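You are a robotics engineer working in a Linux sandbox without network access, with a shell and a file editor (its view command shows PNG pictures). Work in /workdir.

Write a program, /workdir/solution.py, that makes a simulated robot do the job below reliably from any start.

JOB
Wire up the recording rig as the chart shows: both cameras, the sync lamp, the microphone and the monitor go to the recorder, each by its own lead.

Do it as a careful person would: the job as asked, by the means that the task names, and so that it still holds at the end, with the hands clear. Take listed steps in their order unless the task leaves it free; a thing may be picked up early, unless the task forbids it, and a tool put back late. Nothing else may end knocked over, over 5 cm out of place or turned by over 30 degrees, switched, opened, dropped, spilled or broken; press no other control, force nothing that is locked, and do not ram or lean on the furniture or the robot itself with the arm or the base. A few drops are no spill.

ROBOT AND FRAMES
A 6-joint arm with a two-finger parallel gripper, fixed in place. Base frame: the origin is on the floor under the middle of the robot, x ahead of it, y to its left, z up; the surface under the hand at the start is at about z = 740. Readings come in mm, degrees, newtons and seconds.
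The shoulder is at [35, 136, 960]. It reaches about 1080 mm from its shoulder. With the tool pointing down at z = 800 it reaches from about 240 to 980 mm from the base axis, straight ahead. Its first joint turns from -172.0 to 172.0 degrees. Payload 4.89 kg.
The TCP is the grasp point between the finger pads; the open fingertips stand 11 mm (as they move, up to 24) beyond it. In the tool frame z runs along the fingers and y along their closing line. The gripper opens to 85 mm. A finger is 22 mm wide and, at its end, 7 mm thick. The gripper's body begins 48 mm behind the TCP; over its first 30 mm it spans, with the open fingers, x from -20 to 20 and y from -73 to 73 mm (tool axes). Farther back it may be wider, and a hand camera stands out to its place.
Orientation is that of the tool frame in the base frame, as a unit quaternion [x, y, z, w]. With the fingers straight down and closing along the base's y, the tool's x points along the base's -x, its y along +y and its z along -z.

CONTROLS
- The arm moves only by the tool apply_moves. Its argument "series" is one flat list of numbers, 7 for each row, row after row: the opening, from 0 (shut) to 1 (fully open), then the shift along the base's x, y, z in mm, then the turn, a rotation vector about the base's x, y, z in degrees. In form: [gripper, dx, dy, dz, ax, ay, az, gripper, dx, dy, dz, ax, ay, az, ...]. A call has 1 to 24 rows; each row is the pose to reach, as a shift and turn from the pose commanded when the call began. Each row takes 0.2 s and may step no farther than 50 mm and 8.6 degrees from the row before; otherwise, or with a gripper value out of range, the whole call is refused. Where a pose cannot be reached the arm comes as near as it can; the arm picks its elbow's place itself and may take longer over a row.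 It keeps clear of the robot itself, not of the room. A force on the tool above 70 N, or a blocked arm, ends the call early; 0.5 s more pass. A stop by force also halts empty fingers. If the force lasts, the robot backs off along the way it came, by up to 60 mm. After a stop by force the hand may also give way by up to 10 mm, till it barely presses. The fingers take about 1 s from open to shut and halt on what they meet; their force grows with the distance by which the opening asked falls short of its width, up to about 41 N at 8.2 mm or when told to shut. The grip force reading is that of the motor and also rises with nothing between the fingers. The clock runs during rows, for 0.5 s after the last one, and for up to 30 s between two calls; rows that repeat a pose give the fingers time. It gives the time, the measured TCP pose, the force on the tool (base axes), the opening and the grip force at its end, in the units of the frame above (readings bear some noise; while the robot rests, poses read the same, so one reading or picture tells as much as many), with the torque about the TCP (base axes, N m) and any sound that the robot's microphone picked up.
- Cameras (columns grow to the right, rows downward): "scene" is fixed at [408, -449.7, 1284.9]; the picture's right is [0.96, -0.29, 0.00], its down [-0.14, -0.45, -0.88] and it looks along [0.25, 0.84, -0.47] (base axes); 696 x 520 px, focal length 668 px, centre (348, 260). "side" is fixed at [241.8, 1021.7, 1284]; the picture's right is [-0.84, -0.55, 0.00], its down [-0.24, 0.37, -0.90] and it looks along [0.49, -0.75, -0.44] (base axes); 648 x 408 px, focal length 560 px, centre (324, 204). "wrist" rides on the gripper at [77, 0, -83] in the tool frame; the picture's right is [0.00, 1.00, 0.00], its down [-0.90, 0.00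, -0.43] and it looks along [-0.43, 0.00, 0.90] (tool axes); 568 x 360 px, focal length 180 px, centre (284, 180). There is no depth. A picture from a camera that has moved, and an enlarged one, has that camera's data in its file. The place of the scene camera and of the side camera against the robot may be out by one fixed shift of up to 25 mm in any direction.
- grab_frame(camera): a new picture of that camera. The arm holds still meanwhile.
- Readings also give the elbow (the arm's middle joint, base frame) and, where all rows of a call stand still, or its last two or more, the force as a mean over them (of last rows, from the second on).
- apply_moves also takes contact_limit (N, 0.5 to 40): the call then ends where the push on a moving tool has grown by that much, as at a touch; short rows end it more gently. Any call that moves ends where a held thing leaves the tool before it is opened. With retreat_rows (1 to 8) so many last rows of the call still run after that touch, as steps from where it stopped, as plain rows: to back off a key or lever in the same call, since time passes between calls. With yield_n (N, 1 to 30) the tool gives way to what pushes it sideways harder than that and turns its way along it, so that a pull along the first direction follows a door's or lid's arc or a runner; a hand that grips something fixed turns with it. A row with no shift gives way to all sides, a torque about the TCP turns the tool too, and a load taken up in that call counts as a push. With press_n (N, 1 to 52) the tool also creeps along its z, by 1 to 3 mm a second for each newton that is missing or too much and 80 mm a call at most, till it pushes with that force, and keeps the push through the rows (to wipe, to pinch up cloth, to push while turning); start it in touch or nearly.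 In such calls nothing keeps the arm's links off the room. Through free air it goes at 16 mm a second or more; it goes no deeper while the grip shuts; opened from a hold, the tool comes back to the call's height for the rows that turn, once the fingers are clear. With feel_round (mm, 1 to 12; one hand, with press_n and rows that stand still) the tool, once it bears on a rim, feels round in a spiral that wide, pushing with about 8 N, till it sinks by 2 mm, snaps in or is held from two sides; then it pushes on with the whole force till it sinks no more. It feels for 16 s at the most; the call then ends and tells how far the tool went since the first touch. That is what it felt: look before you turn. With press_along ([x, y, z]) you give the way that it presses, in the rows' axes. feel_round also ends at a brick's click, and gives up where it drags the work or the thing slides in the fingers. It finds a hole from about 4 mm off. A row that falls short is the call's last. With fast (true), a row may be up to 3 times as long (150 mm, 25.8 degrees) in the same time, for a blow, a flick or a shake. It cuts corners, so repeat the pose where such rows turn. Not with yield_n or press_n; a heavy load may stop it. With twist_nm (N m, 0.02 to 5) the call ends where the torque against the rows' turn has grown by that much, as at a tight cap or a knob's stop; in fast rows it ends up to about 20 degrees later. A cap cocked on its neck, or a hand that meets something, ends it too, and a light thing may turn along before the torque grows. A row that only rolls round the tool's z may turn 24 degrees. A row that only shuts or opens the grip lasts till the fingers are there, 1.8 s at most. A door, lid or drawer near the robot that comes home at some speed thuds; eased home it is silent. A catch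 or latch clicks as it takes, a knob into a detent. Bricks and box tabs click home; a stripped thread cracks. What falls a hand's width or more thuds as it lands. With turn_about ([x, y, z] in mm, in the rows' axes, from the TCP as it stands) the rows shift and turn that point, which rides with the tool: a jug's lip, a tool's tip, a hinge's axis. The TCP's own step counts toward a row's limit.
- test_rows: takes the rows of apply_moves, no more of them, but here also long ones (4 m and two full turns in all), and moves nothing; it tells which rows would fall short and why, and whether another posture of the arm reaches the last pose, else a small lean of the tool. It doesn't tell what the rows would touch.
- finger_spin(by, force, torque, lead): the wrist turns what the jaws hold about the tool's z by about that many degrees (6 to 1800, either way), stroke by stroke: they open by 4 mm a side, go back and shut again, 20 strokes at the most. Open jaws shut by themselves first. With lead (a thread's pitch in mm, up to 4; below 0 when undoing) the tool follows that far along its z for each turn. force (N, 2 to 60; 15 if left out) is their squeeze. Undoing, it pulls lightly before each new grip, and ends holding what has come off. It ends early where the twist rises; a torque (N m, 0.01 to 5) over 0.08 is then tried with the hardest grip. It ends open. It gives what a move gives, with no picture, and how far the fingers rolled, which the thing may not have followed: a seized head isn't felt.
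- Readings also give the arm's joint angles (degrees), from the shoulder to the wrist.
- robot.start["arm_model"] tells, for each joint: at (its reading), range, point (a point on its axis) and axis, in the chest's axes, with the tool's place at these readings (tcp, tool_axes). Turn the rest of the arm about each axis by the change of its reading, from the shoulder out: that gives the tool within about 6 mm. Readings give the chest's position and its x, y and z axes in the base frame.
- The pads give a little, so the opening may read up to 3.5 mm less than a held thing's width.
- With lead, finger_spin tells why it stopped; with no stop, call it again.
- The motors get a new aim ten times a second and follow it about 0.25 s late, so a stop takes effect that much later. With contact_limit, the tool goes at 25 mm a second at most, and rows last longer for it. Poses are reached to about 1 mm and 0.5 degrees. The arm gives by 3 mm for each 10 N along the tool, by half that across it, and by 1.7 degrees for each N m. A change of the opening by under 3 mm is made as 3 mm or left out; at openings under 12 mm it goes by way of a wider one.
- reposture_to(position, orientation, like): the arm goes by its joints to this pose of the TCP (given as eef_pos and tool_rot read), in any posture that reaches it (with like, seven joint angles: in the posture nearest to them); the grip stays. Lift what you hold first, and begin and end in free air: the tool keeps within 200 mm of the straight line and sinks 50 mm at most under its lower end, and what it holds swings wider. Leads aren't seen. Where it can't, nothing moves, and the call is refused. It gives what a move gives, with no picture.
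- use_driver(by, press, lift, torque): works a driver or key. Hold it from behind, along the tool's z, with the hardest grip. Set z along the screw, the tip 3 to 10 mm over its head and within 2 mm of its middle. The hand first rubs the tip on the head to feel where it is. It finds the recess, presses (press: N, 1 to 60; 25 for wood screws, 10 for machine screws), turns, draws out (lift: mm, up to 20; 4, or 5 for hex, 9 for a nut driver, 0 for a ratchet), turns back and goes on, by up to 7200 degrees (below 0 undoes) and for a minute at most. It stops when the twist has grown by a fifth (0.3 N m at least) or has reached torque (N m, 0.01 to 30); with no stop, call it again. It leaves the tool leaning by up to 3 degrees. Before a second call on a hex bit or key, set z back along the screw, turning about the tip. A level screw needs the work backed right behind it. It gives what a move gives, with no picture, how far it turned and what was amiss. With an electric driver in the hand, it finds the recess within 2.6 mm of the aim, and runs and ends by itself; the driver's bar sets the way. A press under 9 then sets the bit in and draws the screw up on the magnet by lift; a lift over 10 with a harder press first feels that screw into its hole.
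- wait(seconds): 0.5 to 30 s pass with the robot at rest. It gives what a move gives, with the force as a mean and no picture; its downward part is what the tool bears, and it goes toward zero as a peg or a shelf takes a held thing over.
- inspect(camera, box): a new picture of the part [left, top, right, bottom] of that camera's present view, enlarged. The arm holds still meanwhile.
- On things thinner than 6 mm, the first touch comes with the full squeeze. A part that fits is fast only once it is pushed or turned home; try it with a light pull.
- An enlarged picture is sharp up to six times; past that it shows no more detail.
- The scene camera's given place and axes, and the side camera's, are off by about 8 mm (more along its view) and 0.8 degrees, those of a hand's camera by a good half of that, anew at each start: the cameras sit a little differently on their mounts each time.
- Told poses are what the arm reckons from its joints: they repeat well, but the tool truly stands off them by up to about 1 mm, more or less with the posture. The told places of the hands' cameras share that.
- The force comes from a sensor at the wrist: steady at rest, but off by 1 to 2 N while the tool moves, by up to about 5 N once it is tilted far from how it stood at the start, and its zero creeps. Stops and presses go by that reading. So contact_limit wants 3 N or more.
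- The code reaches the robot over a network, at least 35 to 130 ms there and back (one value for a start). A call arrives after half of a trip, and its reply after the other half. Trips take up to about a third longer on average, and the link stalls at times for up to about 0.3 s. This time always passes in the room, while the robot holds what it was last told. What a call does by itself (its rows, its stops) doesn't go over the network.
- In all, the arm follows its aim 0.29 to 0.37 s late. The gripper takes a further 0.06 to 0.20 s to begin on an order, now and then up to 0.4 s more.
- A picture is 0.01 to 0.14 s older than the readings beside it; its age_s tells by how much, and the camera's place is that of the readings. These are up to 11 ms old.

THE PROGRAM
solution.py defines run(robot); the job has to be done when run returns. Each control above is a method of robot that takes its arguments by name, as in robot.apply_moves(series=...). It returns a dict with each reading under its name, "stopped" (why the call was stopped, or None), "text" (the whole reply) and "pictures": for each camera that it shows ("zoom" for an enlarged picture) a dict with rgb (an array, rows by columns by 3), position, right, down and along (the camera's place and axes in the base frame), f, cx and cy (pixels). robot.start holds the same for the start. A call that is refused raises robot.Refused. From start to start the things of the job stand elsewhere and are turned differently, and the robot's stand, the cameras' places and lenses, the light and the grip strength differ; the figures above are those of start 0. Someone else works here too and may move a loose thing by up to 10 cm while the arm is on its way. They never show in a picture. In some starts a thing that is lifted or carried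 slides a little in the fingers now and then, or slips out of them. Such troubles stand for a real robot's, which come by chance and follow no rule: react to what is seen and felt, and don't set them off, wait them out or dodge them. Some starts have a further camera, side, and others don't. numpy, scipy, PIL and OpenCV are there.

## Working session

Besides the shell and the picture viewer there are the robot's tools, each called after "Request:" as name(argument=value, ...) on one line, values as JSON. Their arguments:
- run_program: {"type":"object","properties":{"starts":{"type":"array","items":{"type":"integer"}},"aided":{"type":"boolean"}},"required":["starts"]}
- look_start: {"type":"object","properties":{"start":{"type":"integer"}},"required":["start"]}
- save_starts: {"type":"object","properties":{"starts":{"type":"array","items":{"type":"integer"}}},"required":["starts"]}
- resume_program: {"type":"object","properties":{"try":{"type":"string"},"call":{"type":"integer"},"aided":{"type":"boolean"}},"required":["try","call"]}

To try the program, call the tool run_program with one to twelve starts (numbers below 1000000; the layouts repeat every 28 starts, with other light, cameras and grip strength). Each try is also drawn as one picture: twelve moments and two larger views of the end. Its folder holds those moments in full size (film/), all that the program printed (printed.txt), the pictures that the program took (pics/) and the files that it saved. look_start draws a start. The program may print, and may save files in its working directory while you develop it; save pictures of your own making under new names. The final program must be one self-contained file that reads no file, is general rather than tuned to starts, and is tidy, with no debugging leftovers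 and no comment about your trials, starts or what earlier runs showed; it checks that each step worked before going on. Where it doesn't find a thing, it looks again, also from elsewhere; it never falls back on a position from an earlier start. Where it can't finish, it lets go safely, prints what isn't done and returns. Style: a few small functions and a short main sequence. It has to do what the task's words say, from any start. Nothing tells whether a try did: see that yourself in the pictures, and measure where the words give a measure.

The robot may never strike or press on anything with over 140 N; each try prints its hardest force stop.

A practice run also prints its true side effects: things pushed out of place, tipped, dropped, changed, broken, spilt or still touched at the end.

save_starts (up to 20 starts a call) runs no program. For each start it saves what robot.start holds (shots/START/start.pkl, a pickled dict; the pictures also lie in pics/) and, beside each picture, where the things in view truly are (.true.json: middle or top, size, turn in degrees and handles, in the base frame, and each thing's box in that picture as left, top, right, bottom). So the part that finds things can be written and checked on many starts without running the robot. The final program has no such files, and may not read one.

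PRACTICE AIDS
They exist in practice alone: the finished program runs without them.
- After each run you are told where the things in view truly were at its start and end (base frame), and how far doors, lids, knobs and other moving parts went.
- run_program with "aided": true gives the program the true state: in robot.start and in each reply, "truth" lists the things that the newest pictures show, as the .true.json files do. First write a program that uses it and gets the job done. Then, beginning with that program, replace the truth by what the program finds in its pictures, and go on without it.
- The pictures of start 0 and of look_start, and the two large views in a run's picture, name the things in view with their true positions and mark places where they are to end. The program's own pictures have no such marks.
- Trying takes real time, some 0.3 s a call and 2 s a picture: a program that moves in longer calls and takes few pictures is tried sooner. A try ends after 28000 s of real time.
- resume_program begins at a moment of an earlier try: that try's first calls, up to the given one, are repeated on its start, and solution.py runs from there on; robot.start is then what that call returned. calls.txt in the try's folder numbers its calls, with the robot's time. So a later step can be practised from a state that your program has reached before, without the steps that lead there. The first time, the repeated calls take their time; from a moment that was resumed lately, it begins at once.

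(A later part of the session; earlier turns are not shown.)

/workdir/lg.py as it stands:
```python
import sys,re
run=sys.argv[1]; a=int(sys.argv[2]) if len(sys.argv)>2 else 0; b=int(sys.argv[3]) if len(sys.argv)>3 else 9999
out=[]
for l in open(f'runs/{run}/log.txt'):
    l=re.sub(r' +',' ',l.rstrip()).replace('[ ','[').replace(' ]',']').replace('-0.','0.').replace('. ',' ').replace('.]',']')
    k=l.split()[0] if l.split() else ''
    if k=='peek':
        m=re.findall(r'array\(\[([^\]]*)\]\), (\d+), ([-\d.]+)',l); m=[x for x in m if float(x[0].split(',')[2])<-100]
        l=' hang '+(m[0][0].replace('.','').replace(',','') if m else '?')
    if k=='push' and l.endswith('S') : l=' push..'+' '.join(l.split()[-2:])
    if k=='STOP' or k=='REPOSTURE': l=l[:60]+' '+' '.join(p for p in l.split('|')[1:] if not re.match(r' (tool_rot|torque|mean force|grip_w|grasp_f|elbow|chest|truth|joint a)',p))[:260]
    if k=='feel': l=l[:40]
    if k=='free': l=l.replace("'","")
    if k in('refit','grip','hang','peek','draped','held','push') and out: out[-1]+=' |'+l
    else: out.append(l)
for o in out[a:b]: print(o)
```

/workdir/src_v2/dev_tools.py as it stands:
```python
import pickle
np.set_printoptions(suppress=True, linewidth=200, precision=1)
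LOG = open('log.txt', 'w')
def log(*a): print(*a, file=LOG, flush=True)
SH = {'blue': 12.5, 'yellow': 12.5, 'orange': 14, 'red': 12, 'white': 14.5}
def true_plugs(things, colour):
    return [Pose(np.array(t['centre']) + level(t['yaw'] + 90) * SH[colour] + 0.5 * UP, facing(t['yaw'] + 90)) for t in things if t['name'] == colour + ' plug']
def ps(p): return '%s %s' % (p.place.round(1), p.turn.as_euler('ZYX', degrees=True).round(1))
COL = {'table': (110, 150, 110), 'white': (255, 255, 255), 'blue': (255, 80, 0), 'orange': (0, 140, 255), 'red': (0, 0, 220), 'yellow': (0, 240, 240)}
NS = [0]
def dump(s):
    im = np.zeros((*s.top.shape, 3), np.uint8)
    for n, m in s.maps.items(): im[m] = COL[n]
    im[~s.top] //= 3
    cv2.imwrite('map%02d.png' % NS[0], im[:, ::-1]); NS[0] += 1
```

```bash
cd /workdir && sed -i 's/^    if k==.free.: l=.*/    if k=="free": l=l.replace("\x27","")\n    if k=="FAILED": l=re.sub(r"stopped in row.*?(?=\\[)","G ",l)\n    if k=="free" and l.endswith("[] {}"): continue\n    if k=="seen" and float(l.split("[")[0].split()[-1])>0.6: l=" ok"+l.split("[")[1].split()[0]; k="held"/' lg.py; sed -i 's/joint a)/joint a|joints a|stopped in row .: the force)/' lg.py; python3 lg.py 016_start16; echo; python3 lg.py 016_start25
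```

```text
 free [blue, orange] {b/r: 27, o/w: 69, o/y: 56, w/o: 2, w/y: 4, y/o: 1}
blue PARK ['white camera', 'CAM 1'] t 50.0 map00
 look 0.83 [69.8 -122.5 6.5] [72 0 0] | refit 0.56 [70.9 -122.4 6.9] [71 3 0] | grip 0.3 16.1 25.3 | hang 18 71 -519 | hang 19 69 -520 | draped at [240 -560 0] [37.1 -560.3 437.1]
 free [orange, red] {o/w: 70, o/y: 13, w/y: 6}
red PARK ['microphone', 'MIC'] t 106.1 map01
 look 0.83 [222 -19.7 6.5] [112 0 0] | refit 0.31 [223 -20.3 6.8] [112 0 0]
 FAILED the plug is no longer where it was None [213 -41.6 61.5]
 free [orange, red] {o/w: 93, o/y: 46, w/y: 6}
red PARK ['microphone', 'MIC'] t 133.0 map02
 look 0.83 [222.2 -19.4 6.5] [112 0 0] | refit 0.56 [223 -19.9 6.6] [112 0 0] | grip 0.0 12.9 25.9 | hang 44 2 -534 | hang 44 1 -534 | draped at [240 -475 0] [38.1 -475.4 437]
 free [orange] {o/w: 72, o/y: 45, w/y: 5, y/o: 2}
orange PARK ['sync lamp', 'SYNC'] t 195.3 map03
 look 0.86 [135.7 -27.8 6.5] [-89 0 0] | refit 0.72 [136 -27.8 6.9] [-89 -1 0] | grip 0.4 12.9 25.9 | hang 81 53 -520 | hang 78 53 -520 | draped at [240 -520 0] [37.9 -519.2 437]
 free [white] {w/y: 8}
white ['monitor', 'SCREEN'] t 249.9 map04
 look 0.83 [187.3 88.1 6.5] [-77 0 0] | refit 0.78 [187.5 88 7] [-77 0 0] | grip 0.2 20.0 25.6 | hang 3 -53 -524 | hang 3 -53 -525 | draped at [190 -379 0] [190.4 -176.4 437.4] | held 0.56 [0.5 1.4 0.1] [0.3 0.2 0] 20.0 | push..3.9:15(3) 0.3:8(1)S
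white ['monitor'] t 339.1 map05
 look 0.83 [180.5 -344.3 6.5] [-83 0 0] | refit 0.71 [180.4 -344.6 6.7] [-83 0 0] | grip 0.0 20.0 25.5 | held 0.62 [0.3 1.5 0.5] [0 -2.5 0] 20.0 | push..4.5:14(2) 0.6:9(2)S
 free [yellow] {}
yellow ['black camera', 'CAM 2'] t 407.6 map06
 look 0.82 [105.2 109.1 6.5] [-110 0 0]
 look 0.83 [67.5 95.5 6.5] [-109 0 0]
 look 0.19 [40.7 287.6 8] [76 0 90]
 cord at [86.8 194.3 5] 94 | hang 54 -45 -472 | hang 51 -58 -470 | draped at [240 -560 0] [38.3 -559.8 437.1]
yellow ['black camera', 'CAM 2'] t 472.2 map07
 look 0.31 [-285.7 -563 8] [-11 0 90]
 look 0.73 [174.4 -584.6 6.5] [-162 0 0] | refit 0.68 [174.8 -584.6 7.1] [-162 0 0] | grip 3.0 16.1 26.1 | hang -15 -115 -516 | hang -14 -113 -517 | draped at [190 -414 0] [190 -211.4 437.1] | held 0.55 [-1 1.5 0.4] [0.1 0.9 0.1] 16.1 | push..5.8:17(3) 1.8:10(1)S
yellow ['black camera'] t 580.1 map08
 look 0.82 [180.1 -343.2 6.5] [-108 0 0] | refit 0.66 [180 -343.2 6.6] [-108 0 0] | grip 0.5 16.1 25.8 | held 0.47 [0.9 1.8 0.9] [0.9 1.2 0] 16.1 | push..5.3:13(2) 1.3:9(0)S
orange ['sync lamp', 'SYNC'] t 651.0 map09
 look 0.85 [-282.9 -518.9 6.5] [-1 0 0] | refit 0.72 [-283 -518.7 6.9] [-1 0 0] | grip 0.3 12.9 25.7 | hang 35 -15 -530 | hang 36 -8 -530 | draped at [190 -20 0] [189.6 182.4 437.3] | held 0.6 [0.3 1.2 1.8] [0.3 -8.6 0] 12.9 | push..3.0:14(2) 0.3:10(0)S
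orange ['SYNC'] t 734.9 map10
 look 0.86 [233.6 -79.9 6.5] [-95 0 0] | refit 0.71 [233.7 -79.9 6.8] [-95 0 0] | grip 0.2 12.9 25.9 | held 0.56 [0.3 1.5 0.7] [0.1 1.5 0] 12.9 | push..5.3:15(2) 1.4:10(1)S
red ['microphone', 'MIC'] t 809.0 map11
 look 0.83 [-282.4 -479.2 6.5] [-4 0 0] | refit 0.67 [-282.5 -478.7 6.8] [-4 0 0] | grip 0.5 12.9 25.5 | hang -32 -50 -533 | hang -35 -47 -533 | draped at [201 -104 0] [200.4 98.6 437.1] | held 0.62 [0.1 1.3 0.8] [0.5 -4.8 0] 12.9 | push..1.9:15(2) -1.4:8(1)S
red ['MIC'] t 900.1 map12
 look 0.83 [184.2 -162.7 6.5] [-78 0 0] | refit 0.71 [184.2 -162.7 6.8] [-78 0 0] | grip 0.6 12.9 26.3 | held 0.63 [1.6 1.3 0.1] [0 0.5 0] 12.9 | push..3.2:15(3) 0.3:8(1)S
blue ['white camera', 'CAM 1'] t 979.9 map13
 look 0.83 [-282.5 -558.2 6.5] [0 0 0] | refit 0.63 [-282.4 -558 7.2] [0 1 0] | grip 0.2 16.1 25.6 | hang -7 -36 -522 | hang -7 -36 -522 | draped at [202 16 0] [201.6 218.6 437.4] | held 0.64 [2.5 1.4 0.3] [0 -3 0] 16.1 | push 7.6:2(0) 7.4:7(2) 7.2:10(3) 7.2:13(4) 7.0:17(4) | push
 seen white camera 0.01 [-7.2 0 0]
 seen white camera 0.03 [-1.2 0 0]
 seen white camera 0.01 [-8.6 0 0]
 free [blue] {}
blue ['white camera', 'CAM 1'] t 1109.0 map14
 look 0.78 [16.2 384.7 6.5] [24 0 0] | refit 0.66 [16.3 384.8 7.3] [24 0 0] | grip 0.4 16.1 26.1 | hang 0 -95 -518 | hang 0 -93 -518 | draped at [183 9 0] [182.7 211.2 437.4] | held 0.63 [0.8 1.1 0.9] [0.1 3.4 0] 16.1 | push 7.5:5(2) 7.4:9(3) 7.3:12(3) 7.2:15(4) | push
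 seen white camera 0.0 [0 0 0]
 seen white camera 0.0 [0 0 0]
 seen white camera 0.0 [0 0 0]
 free [blue] {}
blue ['white camera', 'CAM 1'] t 1225.4 map15
 look 0.81 [14 379.6 6.5] [15 0 0] | refit 0.64 [14.1 379.6 7.5] [15 2 0] | grip 0.5 16.1 25.2 | hang 0 -82 -517 | hang 0 -82 -517 | draped at [202 2 0] [202.3 204.7 437.2] | held 0.53 [1.2 1.1 0.6] [0.1 5.1 0.2] 16.1 | push 9.2:4(2) 8.8:7(3) 7.9:10(4) 7.8:14(5) 7.6:18(5) | push
 seen white camera 0.0 [-5.6 0 0]
 seen white camera 0.04 [0.5 0 0]
 seen white camera 0.01 [-8.6 0 0]
 free [blue] {}
blue ['white camera', 'CAM 1'] t 1346.5 map16
 look 0.8 [16.9 385.4 6.5] [17 0 0] | refit 0.62 [17.4 385.1 7.3] [18 4 0] | grip 0.6 16.1 25.4 | hang 4 -100 -514 | hang -1 -107 -514 | draped at [162 -1 0] [161.4 202 437] | held 0.63 [1.1 1.4 1] [0 -1.3 0.1] 16.1 | push 7.8:3(2) 7.6:7(1) 7.5:10(3) 7.3:14(3) 7.3:17(4) | push
 seen white camera 0.0 [0 0 0]
 seen white camera 0.01 [-7.8 0 0]
 seen white camera 0.0 [0 0 0]
 seen white camera 0.0 [0 0 0]
 seen white camera 0.01 [-7.3 0 0]
 seen white camera 0.0 [0 0 0] | ok0 | ok0.7
 seen CAM 1 0.0 [0 0 0]
 seen CAM 1 0.0 [0 0 0]
 seen CAM 1 0.0 [0 0 0] | ok0.3 | ok0.3 | ok0.4 | ok0.4 | ok0.3 | ok0.4
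TIME real 1470 cpu 44 {'apply_moves': (715, 1293), 'inspect': (143, 112), 'grab_frame': (24, 23)}

 free [blue, orange, red, yellow] {o/w: 129, w/o: 9, w/y: 5}
red PARK ['microphone', 'MIC'] t 50.5 map00
 look 0.83 [23.6 -172.7 6.5] [88 0 0]
 look 0.83 [63.6 -171.5 6.5] [88 0 0]
 cord at [67 -262.8 5] 90 | hang -18 31 -474 | hang 36 -29 -475 | draped at [240 -560 0] [38.1 -560.2 437.6]
 free [blue, orange, yellow] {o/w: 137, w/o: 10, w/y: 4}
blue PARK ['white camera', 'CAM 1'] t 108.4 map01
 look 0.82 [88.9 -40.9 6.5] [71 0 0] | refit 0.69 [88.6 -40.8 5.9] [72 0 0] | grip 0.2 15.9 25.5 | hang 41 -21 -524 | hang 41 -21 -524 | draped at [240 -475 0] [37.1 -474.5 437.1]
 free [orange, yellow] {o/w: 138, w/o: 9, w/y: 1, y/w: 1}
yellow ['black camera', 'CAM 2'] t 162.2 map02
 look 0.83 [110.6 44.1 6.5] [-124 0 0]
 look 0.83 [143.4 66.8 6.5] [-124 0 0]
 look 0.23 [6.6 279.4 8] [88 0 90]
 cord at [59.9 121.9 5] 61 | hang -42 18 -459 | hang -42 18 -459 | draped at [240 -520 0] [37.1 -519.9 437.5]
 free [orange] {o/w: 142, w/o: 5}
yellow ['black camera', 'CAM 2'] t 226.7 map03
 look 0.26 [-230.1 -505.1 8] [10 0 90]
 look 0.73 [97.7 -494.8 6.5] [-168 0 0] | refit 0.46 [98 -495.5 7.1] [-168 0 0] | grip 0.2 15.9 25.7 | hang -1 -98 -514 | hang 0 -97 -516 | draped at [187 -412 0] [187.2 -209.7 437.5] | held 0.56 [-2.8 0.4 0.3] [0 -2.4 0.1] 15.9 | push..5.5:13(1) 2.0:8(1)S
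yellow ['black camera'] t 334.1 map04
 look 0.83 [207.3 -386.6 8] [-106 0 90] | refit 0.66 [207 -386.7 7.9] [-106 -1 90] | grip 0.3 13.2 26.1
 FAILED the plug lay on its side None [244 -328.6 76.2]
yellow ['black camera'] t 382.9 map05
 look 0.81 [204.9 -389.1 8] [-115 0 90] | refit 0.53 [205.5 -388.9 9] [-117 -1 90] | grip 0.6 12.7 25.8
 FAILED the plug lay on its side None [230.1 -324.7 76.2]
yellow ['black camera'] t 432.2 map06
 look 0.52 [202.4 -391.4 8] [-120 0 90] | refit 0.41 [202.9 -390.7 10] [-122 -3 90] | grip 0.3 13.2 26.1
 FAILED the plug lay on its side None [222.2 -324.3 76.1]
 free [orange] {o/w: 135, w/o: 3}
orange PARK ['sync lamp', 'SYNC'] t 481.6 map07
 look 0.84 [204.3 0.9 6.5] [-102 0 0] | refit 0.69 [203.8 0.7 6.3] [-102 -2 0] | grip 0.2 12.7 26.1 | hang 20 3 -529 | hang 25 2 -529 | draped at [240 -520 0] [37.8 -520.1 436.6]
 free [white] {}
white ['monitor', 'SCREEN'] t 541.3 map08
 look 0.82 [155.9 153.2 6.5] [-108 0 0] | refit 0.73 [155.4 152.8 6.5] [-108 0 0] | grip 0.0 20.0 25.6 | hang -2 -64 -530 | hang -2 -64 -530 | draped at [203 -304 0] [203.8 -102 437] | held 0.48 [-1.5 0.2 0.1] [0.7 -5.5 0.1] 20.0 | push..4.3:13(1) 0.7:9(0)S
white ['monitor'] t 636.3 map09
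 look 0.83 [202.9 -284 6.5] [-79 0 0] | refit 0.69 [202.6 -284.3 6.5] [-79 1 0] | grip 0.1 20.0 25.9 | held 0.6 [0.3 -1 0.2] [-1.2 0.7 0.1] 20.0 | push..3.0:15(1) 0.3:8(1)S
orange ['sync lamp', 'SYNC'] t 709.9 map10
 look 0.02 [-281.6 -514.4 6.5] [3 0 0]
 look 0.8 [260.1 -535.3 6.5] [-177 0 0] | refit 0.6 [259.7 -536.2 6.9] [-177 -1 0] | grip 0.3 12.7 25.7 | hang 22 -95 -524 | hang 18 -83 -524 | draped at [190 -20 0] [189.9 182 436.7] | held 0.57 [0.1 0 2.2] [0 -6.2 0] 12.7 | push..2.1:14(1) -1.8:9(1)S
orange ['SYNC'] t 821.7 map11
 look 0.82 [250.8 -114.5 6.5] [-97 0 0] | refit 0.67 [250.5 -114.6 6.5] [-97 -2 0] | grip 0.3 12.7 25.9 | held 0.57 [0.1 0.1 0.5] [0 -1.8 0] 12.7 | push..3.3:13(1) 0.5:9(0)S
blue ['white camera', 'CAM 1'] t 900.5 map12
 look 0.4 [-279.8 -472 6.5] [-6 0 0]
 look 0.76 [227.6 -469.1 6.5] [-179 0 0] | refit 0.63 [228 -469.7 6.7] [-179 1 0] | grip 0.6 15.9 25.3
 STOP [526 -99.7 916.5] [0.2 39.6 179.6] t: 933.2 | eef_pos:  eef_pos: [525.7, -99.9, 916.6]   force: [-1.2, 0.2, -1.4]   heard: thud   stopped in row 6: the held thing left the tool; the commanded pose is now the measured one
 FAILED the hand was stopped on its way G [222.7 -469.8 176.6]
 free [blue] {}
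blue ['white camera', 'CAM 1'] t 950.0 map13
 look 0.76 [271.1 -442.5 6.5] [168 0 0] | refit 0.68 [272 -443 7] [168 1 0] | grip 0.3 15.9 25.4 | hang -3 -99 -521 | hang -3 -97 -521 | draped at [201 28 0] [200.6 230.7 436.9] | held 0.69 [0 0.1 -1.2] [0 -3.9 0] 15.9 | push 8.0:2(2) 7.6:5(2) 7.6:6(3) 7.5:10(2) 7.5:10(3) SHORT | push
 seen white camera 0.01 [-7.1 0 0]
 seen white camera 0.03 [-3 0 0]
 seen white camera 0.03 [-3.8 0 0]
 free [blue] {}
blue ['white camera', 'CAM 1'] t 1098.5 map14
 look 0.8 [15 383.1 6.5] [19 0 0] | refit 0.62 [15 382.6 6] [20 5 0] | grip 0.0 15.9 26.3 | hang 8 -81 -517 | hang 8 -79 -518 | draped at [174 15 0] [173.7 216.7 437.3] | held 0.61 [2.7 0 0.6] [0 1.9 0] 15.9 | push..0.8:14(2) -3.5:9(1)S
blue ['CAM 1'] t 1188.6 map15
 look 0.84 [172.6 54.9 6.5] [-78 0 0] | refit 0.64 [172.2 54.7 6.1] [-79 0 0] | grip 0.2 15.9 25.5 | held 0.64 [0.2 0.1 0.4] [0 0 0] 15.9 | push..2.6:15(1) -1.9:10(1)S
red ['microphone', 'MIC'] t 1267.3 map16
 look 0.0 [-225.6 -549.4 6.5] [0 0 0]
 look 0.82 [125 -541.7 6.5] [177 0 0] | refit 0.7 [125.1 -542.4 6.6] [177 -1 0] | grip 0.4 12.7 25.5 | hang -16 -74 -524 | hang -17 -74 -524 | draped at [201 -65 0] [200.9 137.6 437.2] | held 0.57 [0 0.2 -1.1] [0.2 0.7 0] 12.7 | push..2.7:14(3) -1.2:9(1)S
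red ['MIC'] t 1379.6 map17
 look 0.83 [147.2 -74.9 6.5] [-30 0 0] | refit 0.72 [147.2 -75.1 7.2] [-30 -3 0] | grip 0.6 12.7 25.8 | held 0.61 [0.5 0 0.3] [0.2 -2.3 0] 12.7 | push..3.8:12(1) 0.5:10(2)S | ok1 | ok0.3 | ok0.4 | ok0.1 | ok0.2 | ok0.6 | ok0.8 | ok0.7 | ok0.3
 seen black camera 0.0 [0 0 0]
 seen black camera 0.0 [0 0 0]
 seen black camera 0.0 [0 0 0]
TIME real 1450 cpu 45 {'apply_moves': (660, 1278), 'inspect': (138, 106), 'grab_frame': (20, 22)}
```

```bash
cd /workdir && ls && wc -l src/*.py && cat mk.sh
```

```text
arm.py
ba.py
base.py
calib.py
dev.py
ed.py
geo.py
lg.py
lg.sh
lib.py
lib0.py
log.txt
mk.sh
montage.py
off.py
pics
reach.py
rigs.pkl
rigs.py
runs
shots
solution.py
src
src_v2
start0
t_ext.py
t_fit.py
t_held.py
t_j.py
t_lay.py
t_like.py
t_reach.py
t_w.py
v
   84 src/1_head.py
  145 src/2_hand.py
  121 src/3_rig.py
  189 src/4_see.py
  356 src/5_do.py
   34 src/dev_tools.py
   40 src/exp1.py
   27 src/exp2.py
   11 src/exp3.py
    1 src/exp4.py
    1 src/none.py
 1009 total
cd /workdir; cat src/[1-9]_*.py > lib.py; cat lib.py src/dev_tools.py src/$1.py > solution.py; python3 -c "import solution"
```

```bash
cd /workdir && cat src/1_head.py src/2_hand.py src/3_rig.py
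```

```text
"""Wires up the recording rig: finds the sockets, then plugs in the five leads one after another."""
from collections import Counter, namedtuple

import cv2
import numpy as np
from scipy.optimize import least_squares
from scipy.spatial.transform import Rotation as Rot

# The chart: each lead's colour, its kind of plug, its device and its socket on the recorder.
Lead = namedtuple('Lead', 'colour kind device socket')
CHART = [Lead('blue', 'usb', 'white camera', 'CAM 1'), Lead('orange', 'barrel', 'sync lamp', 'SYNC'),
         Lead('red', 'jack', 'microphone', 'MIC'), Lead('white', 'hdmi', 'monitor', 'SCREEN'),
         Lead('yellow', 'usb', 'black camera', 'CAM 2')]

# The hardware, in mm. A plug's frame lies at its shoulder, with x along its nose and z up.
Kind = namedtuple('Kind', 'width nose hole')
KINDS = {'usb': Kind(16, 13, (13.6, 9.6)), 'hdmi': Kind(20, 9, (15.6, 6.1)),
         'barrel': Kind(13, 10, (7.1,)), 'jack': Kind(13, 14, (5.1,))}
BODY, THICK, RELIEF, LEAD_LENGTH, PLATE, SOCKET_HEIGHT = 28.0, 13.0, 10.0, 530.0, (27.2, 21.2), 42.0
RECORDER = {'CAM 1': (115, 'usb'), 'SYNC': (69, 'barrel'), 'MIC': (23, 'jack'), 'PHONES': (-23, 'jack'),
            'SCREEN': (-69, 'hdmi'), 'CAM 2': (-115, 'usb')}
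DEVICES = {'white camera': (385, 'usb'), 'sync lamp': (290, 'barrel'), 'microphone': (200, 'jack'),
           'monitor': (-245, 'hdmi'), 'black camera': (-385, 'usb')}
SOCKETS = {**RECORDER, **DEVICES}
# What stands on the table, as blocks: middle and half width along the row, front, back, height.
BLOCKS = [(0, 420, 0, -120, 72), (385, 35, 0, -80, 150), (290, 35, 0, -80, 125), (200, 25, 0, -80, 200),
          (-245, 90, -35, -120, 230), (-385, 35, 0, -80, 150), (0, 270, -140, -370, 340)]
# The hand and wrist, as boxes in the tool frame: middle and half size.
HAND_BOXES = [((0, 0, 5), (10, 21, 18)), ((0, 0, -32), (18, 48, 14)), ((0, 0, -65), (16, 66, 13)),
              ((-8, 0, -95), (47, 38, 20)), ((82, 0, -93), (13, 13, 13)), ((0, 0, -160), (42, 42, 45)),
              ((0, 0, -250), (65, 65, 50))]
CAMERA, CAMERA_LOOK = np.array([77.0, 0.0, -83.0]), np.array([-0.43, 0.0, 0.903])
TABLE, FINGERTIP, TRAVEL_HEIGHT = 740.0, 24.3, 240.0
UP = np.array([0.0, 0.0, 1.0])
# Lanes to the right of the row, where leads wait while they are in the way.
LANES = (-560, -475, -520)

# Colours as (log r/g, log b/g), once the table's green is balanced.
TABLE_GREEN = np.array([115.0, 155.0, 125.0])
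HUES = {'table': (-0.30, -0.215), 'white': (0.0, -0.05), 'blue': (-0.45, 0.55), 'orange': (0.58, -0.8),
        'red': (1.0, -0.14), 'yellow': (0.05, -0.84)}

Pose = namedtuple('Pose', 'place turn')


class Failed(Exception):
    """A step did not work."""


class Blocked(Failed):
    """A plug can't be taken as it lies."""


def level(heading):
    return np.array([np.cos(np.radians(heading)), np.sin(np.radians(heading)), 0.0])


def facing(heading, roll=0.0, pitch=0.0):
    return Rot.from_euler('ZYX', [heading, pitch, roll], degrees=True)


def heading_of(vector):
    return np.degrees(np.arctan2(vector[1], vector[0]))


def attitude(heading, lean, roll=0.0):
    """The tool pointing down, with its fingertips leaning forward along the heading."""
    return Rot.from_euler('ZXY', [heading, roll, 180 - lean], degrees=True)


def join(a, b):
    return Pose(a.place + a.turn.apply(b.place), a.turn * b.turn)


def inverse(a):
    return Pose(-a.turn.inv().apply(a.place), a.turn.inv())


def grid(middle, right, up, width, height, step):
    a = np.arange(-round(width / 2 / step), round(width / 2 / step) + 1) * step
    b = np.arange(-round(height / 2 / step), round(height / 2 / step) + 1) * step
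    return middle + a[None, :, None] * right - b[:, None, None] * up


class View:
    """A picture of the wrist camera; mount corrects the camera's told place and axes."""

    def __init__(self, picture, mount):
        self.rgb = np.asarray(picture['rgb'])
        self.f, self.centre = picture['f'], np.array([picture['cx'], picture['cy']])
        axes = np.column_stack([picture['right'], picture['down'], picture['along']])
        self.told = Pose(np.array(picture['position'], float), Rot.from_matrix(axes))
        self.correct(mount)

    def correct(self, mount):
        self.place, turn = join(self.told, Pose(mount[:3], Rot.from_rotvec(mount[3:6], degrees=True)))
        self.axes = turn.as_matrix()
        return self

    def pixel(self, points):
        d = (np.asarray(points) - self.place) @ self.axes
        return self.centre + self.f * d[..., :2] / np.maximum(d[..., 2:], 1e-3)

    def ray(self, pixel):
        return self.axes @ np.append((pixel - self.centre) / self.f, 1)

    def sample(self, image, points):
        return read_pixels(image, self.pixel(points))


def read_pixels(image, pixels):
    uv = np.clip(pixels - 0.5, -1e4, 1e4).astype(np.float32)
    return cv2.remap(image, uv[..., 0], uv[..., 1], cv2.INTER_LINEAR)


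def stretch(pose):
    """How many mm of reach the arm has left at this pose, and the angle of its first joint."""
    fingers = pose.turn.apply(UP)
    wrist = pose.place - 242 * fingers - [60, 0, 960]
    swing = heading_of(wrist) - np.degrees(np.arcsin(134 / max(np.hypot(*wrist[:2]), 134)))
    link = np.cross(fingers, level(swing + 90))
    return 817 - np.linalg.norm(wrist - 134 * level(swing + 90) - 100 * link / np.linalg.norm(link)), swing


def angles(pose):
    """Heading, lean and roll of the tool, the heading within the wrist's range."""
    heading, roll, pitch = pose.turn.as_euler('ZXY', degrees=True)
    swing = stretch(pose)[1]
    return np.array([(heading - swing + 180) % 360 - 180 + swing, 180 - pitch % 360, roll])


def reachable(pose, spare=5.0):
    left, swing = stretch(pose)
    x, y, fingers = pose.turn.as_matrix().T
    link = np.cross(fingers, level(swing + 90))
    return spare < left < 520 and abs(np.degrees(np.arctan2(link @ y, -link @ x))) < 170


def within_reach(place, turn):
    """This pose, drawn towards the robot by as much as need be."""
    poses = [Pose(place - pull * level(heading_of(place)), turn) for pull in range(0, 400, 10)]
    return next((pose for pose in poses if stretch(pose)[0] > 10), poses[-1])


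class Hand:
    def __init__(self, robot):
        self.robot, self.reply = robot, robot.start
        self.opening, self.mount = 85.0, np.zeros(6)
        self.first_pose, self.first_view = self.pose, View(robot.start['pictures']['wrist'], self.mount)

    @property
    def pose(self):
        return Pose(np.array(self.reply['eef_pos'], float), Rot.from_quat(self.reply['tool_rot']))

    @property
    def force(self):
        return np.array(self.reply.get('mean force') or self.reply['force'], float)

    def send(self, rows, **options):
        series = [float(v) for row in rows for v in (self.opening / 85, *row)]
        self.reply = self.robot.apply_moves(series=series, **options)
        return not self.reply['stopped'] and 'out of reach' not in self.reply['text']

    def move(self, place, turn=None, step=45.0, gently=False, **options):
        """Goes to a pose, gently so as not to swing a hanging lead; False where something stopped the hand."""
        while True:
            start = self.pose
            goal = Pose(np.array(place, float), start.turn if turn is None else turn)
            shift, spin = goal.place - start.place, angles(goal) - angles(start)
            n = int(max(np.linalg.norm(shift) / step, np.linalg.norm(spin) / 7)) + 1
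            shares = np.arange(1, n + 1) / n
            if gently:
                n = max(int(1.5 * n) + 1, 14)
                shares = (1 - np.cos(np.pi * np.arange(1, n + 1) / n)) / 2
            rows = [(*shift * k, *(attitude(*angles(start) + spin * k) * start.turn.inv()).as_rotvec(degrees=True))
                    for k in shares[:22]]
            if not self.send(rows + 2 * rows[-1:], **options):
                return False
            if n <= 22:
                return True

    def go(self, *goal, **options):
        if not self.move(*goal, **options):
            log('  STOP', ps(Pose(goal[0], goal[-1] if len(goal) > 1 else self.pose.turn)), self.reply['text'].replace('\n', ' | ')[:700])
            raise Failed('the hand was stopped on its way')

    def settle(self, pose):
        for _ in range(4):
            self.go(*pose, step=15)
            if np.linalg.norm(self.pose.place - pose.place) < 0.3:
                break

    def nudge(self, shift, step=1.0):
        n = min(int(np.linalg.norm(shift) / step) + 1, 22)
        return self.send([(*shift * min(k, n) / n, 0, 0, 0) for k in range(1, n + 3)])

    def grip(self, opening):
        self.opening = opening
        self.send([(0,) * 6] * 3)
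        return self.reply['grip_width']

    def travel(self, place, turn):
        """Takes the empty hand to a pose, over everything on the table."""
        here, height = self.pose, TABLE + TRAVEL_HEIGHT
        if here.place[2] < height - 30:
            self.move(*within_reach(np.append(here.place[:2], height), here.turn))
        above = within_reach(np.append(place[:2], max(place[2], height)), turn)
        if not self.move(*above):
            log('  REPOSTURE', ps(above), self.reply['text'].replace('\n', ' | ')[:700])
            self.reply = self.robot.reposture_to(position=above.place.tolist(), orientation=turn.as_quat().tolist(),
                                                 like=self.robot.start['joint angles'])
        if np.linalg.norm(above.place - place) > 1:
            self.go(place, turn)

    def look(self, target, zoom):
        """An enlarged picture of the target."""
        back = join(self.first_pose, inverse(self.pose))
        size = np.array(self.first_view.rgb.shape[1::-1])
        half = size / zoom / 2
        middle = np.clip(self.first_view.pixel(back.place + back.turn.apply(target)), half + 0.01, size - half - 0.01)
        box = [float(v) for v in (*(middle - half), *(middle + half))]
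        return View(self.robot.inspect(camera='wrist', box=box)['pictures']['zoom'], self.mount)


def aimed_at(target, turn, distance):
    """The pose from which the camera has the target in the middle of its picture."""
    return Pose(target - turn.apply(CAMERA + distance * CAMERA_LOOK), turn)


def hand_points(pose):
    lattice = np.stack(np.meshgrid(*[np.linspace(-1, 1, 7)] * 3), -1).reshape(-1, 3)
    return pose.place + pose.turn.apply(np.vstack([middle + lattice * half for middle, half in HAND_BOXES]))


class Rig:
    """The row of devices. Its frame runs out from their faces, to the left along them, and up from the table."""

    def __init__(self, middle, heading):
        self.heading, self.origin = heading, np.append(middle[:2], TABLE)
        self.axes = np.array([level(heading + 180), level(heading + 90), UP])
        self.sockets = {name: self.point(0, left, SOCKET_HEIGHT) for name, (left, _) in SOCKETS.items()}
        self.filled = set()

    def point(self, out, left, height):
        return self.origin + np.array([out, left, height]) @ self.axes

    def local(self, points):
        return (points - self.origin) @ self.axes.T

    def open_ends(self, lead):
        return [name for name in (lead.device, lead.socket) if name not in self.filled]

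    def room_for(self, pose, margin=4.0):
        """Whether the hand, at this pose, is clear of the devices, the chart and the plugs that are in."""
        out, left, height = self.local(hand_points(pose)).T
        plugs = [(SOCKETS[name][0], 10, 55, 0, 50) for name in self.filled]
        return not any(np.any((abs(left - middle) < half + margin) & (back < out) & (out < front + margin)
                              & (height < top + margin)) for middle, half, front, back, top in BLOCKS + plugs)


def plate_picture(kind, width, height, step):
    a, _, b = np.abs(grid(np.zeros(3), level(0), UP, width, height, step)).transpose(2, 0, 1)
    hole = KINDS[kind].hole
    outside = np.hypot(a, b) - hole[0] / 2 if len(hole) == 1 else np.maximum(a - hole[0] / 2, b - hole[1] / 2)
    inside = np.minimum(PLATE[0] / 2 - a, PLATE[1] / 2 - b)
    return np.clip(np.minimum(outside, inside) / step + 0.5, 0, 1).astype(np.float32)


def match_recorder(view):
    """The best match of the recorder's six socket plates: its score, their middle and the rig's heading."""
    grey = cv2.GaussianBlur(np.log(view.rgb.mean(2).astype(np.float32) + 20), (0, 0), 0.8)
    model = np.hstack([plate_picture(kind, 44, 32, 2) for _, kind in RECORDER.values()])
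    best = (-1, None, None)
    for heading in np.arange(-12, 12.1, 1.5):
        right = level(heading - 90)
        for distance in np.arange(120, 640, 4):
            middle = np.append(view.place[:2], TABLE + SOCKET_HEIGHT) + distance * level(heading)
            strip = view.sample(grey, grid(middle, right, UP, 900, 32, 2))
            fit = cv2.matchTemplate(strip, model, cv2.TM_CCOEFF_NORMED)[0]
            if fit.max() > best[0]:
                best = (fit.max(), middle + right * (2 * fit.argmax() + model.shape[1] - 451), heading)
    return best


def match_hole(view, guess, heading, kind, reach, step=0.2):
    """The pixel of a socket's hole, within reach of the guess, or None."""
    right = level(heading - 90)
    patch = view.sample(view.rgb.mean(2).astype(np.float32), grid(guess, right, UP, 25 + 2 * reach, 19 + 2 * reach, step))
    fit = cv2.matchTemplate(patch, plate_picture(kind, 25, 19, step), cv2.TM_CCOEFF_NORMED)
    i, j = np.unravel_index(fit.argmax(), fit.shape)
    if fit[i, j] < 0.7 or not (0 < i < fit.shape[0] - 1 and 0 < j < fit.shape[1] - 1):
        return None
    return view.pixel(guess + step * ((j - (fit.shape[1] - 1) / 2) * right - (i - (fit.shape[0] - 1) / 2) * UP))


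def calibrate(hand, middle, heading):
    """Fits the camera's mount and the recorder's pose to views of its sockets from all sides."""
    views = []
    for swing, lean, roll, distance in [(0, 20, 0, 330), (-30, 20, 0, 220), (0, 20, 20, 220), (0, 5, 0, 220),
                                        (0, 20, -20, 220), (30, 20, 0, 220), (0, 40, 0, 220)]:
        hand.go(*aimed_at(middle, attitude(heading + swing, lean, roll), distance))
        views.append(hand.look(middle, 2))

    def socket(x, name):
        return x[6:9] + level(x[9] + 90) * RECORDER[name][0]

    def misfit(x):
        return np.append([view.correct(x).pixel(socket(x, name)) - pixel for view, name, pixel in seen], x[:3] / 30)

    x = np.r_[np.zeros(6), middle, heading]
    for reach in (9, 2, 2):
        seen = [(view, name, match_hole(view.correct(x), socket(x, name), x[9], kind, reach))
                for view in views for name, (_, kind) in RECORDER.items()]
        seen = [hole for hole in seen if hole[2] is not None]
        if len(seen) < 12:
            raise Failed("the recorder's sockets are not seen clearly")
        x = least_squares(misfit, x, loss='soft_l1').x
    hand.mount = x[:6]
    return Rig(x[6:9], x[9])


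def find_rig(hand):
    for station in [(450, 330, 1020), (400, 480, 1020), (400, 180, 1020), (500, 330, 1060)]:
        try:
            hand.travel(station, attitude(0, 25))
            score, middle, heading = match_recorder(hand.look(np.add(station, (270, 0, -240)), 2))
            if score > 0.5:
                return calibrate(hand, middle, heading)
        except Failed:
            continue
    raise Failed('the recorder was not found')


def measure_socket(hand, rig, name):
    """Looks at a socket from two sides and puts it where the lines of sight cross."""
    guess, sights = rig.sockets[name], []
    inward = -np.sign(SOCKETS[name][0])
    for lean, aside, distance in [(30, 0, 190), (30, 70, 190), (40, 35, 230), (20, 110, 230), (30, 160, 260)]:
        place, turn = aimed_at(guess + aside * inward * rig.axes[1], attitude(rig.heading, lean), distance)
        if reachable(Pose(place, turn)) and hand.move(place, turn):
            view = hand.look(guess, 6)
            pixel = match_hole(view, guess, rig.heading, SOCKETS[name][1], 7)
            if pixel is not None:
                sights.append((view.place, view.ray(pixel)))
        if len(sights) == 2:
            across = [np.eye(3) - np.outer(ray, ray) / (ray @ ray) for _, ray in sights]
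            return np.linalg.solve(sum(across), sum(a @ place for a, (place, _) in zip(across, sights)))
    raise Failed(f'the socket {name} was not found')
```

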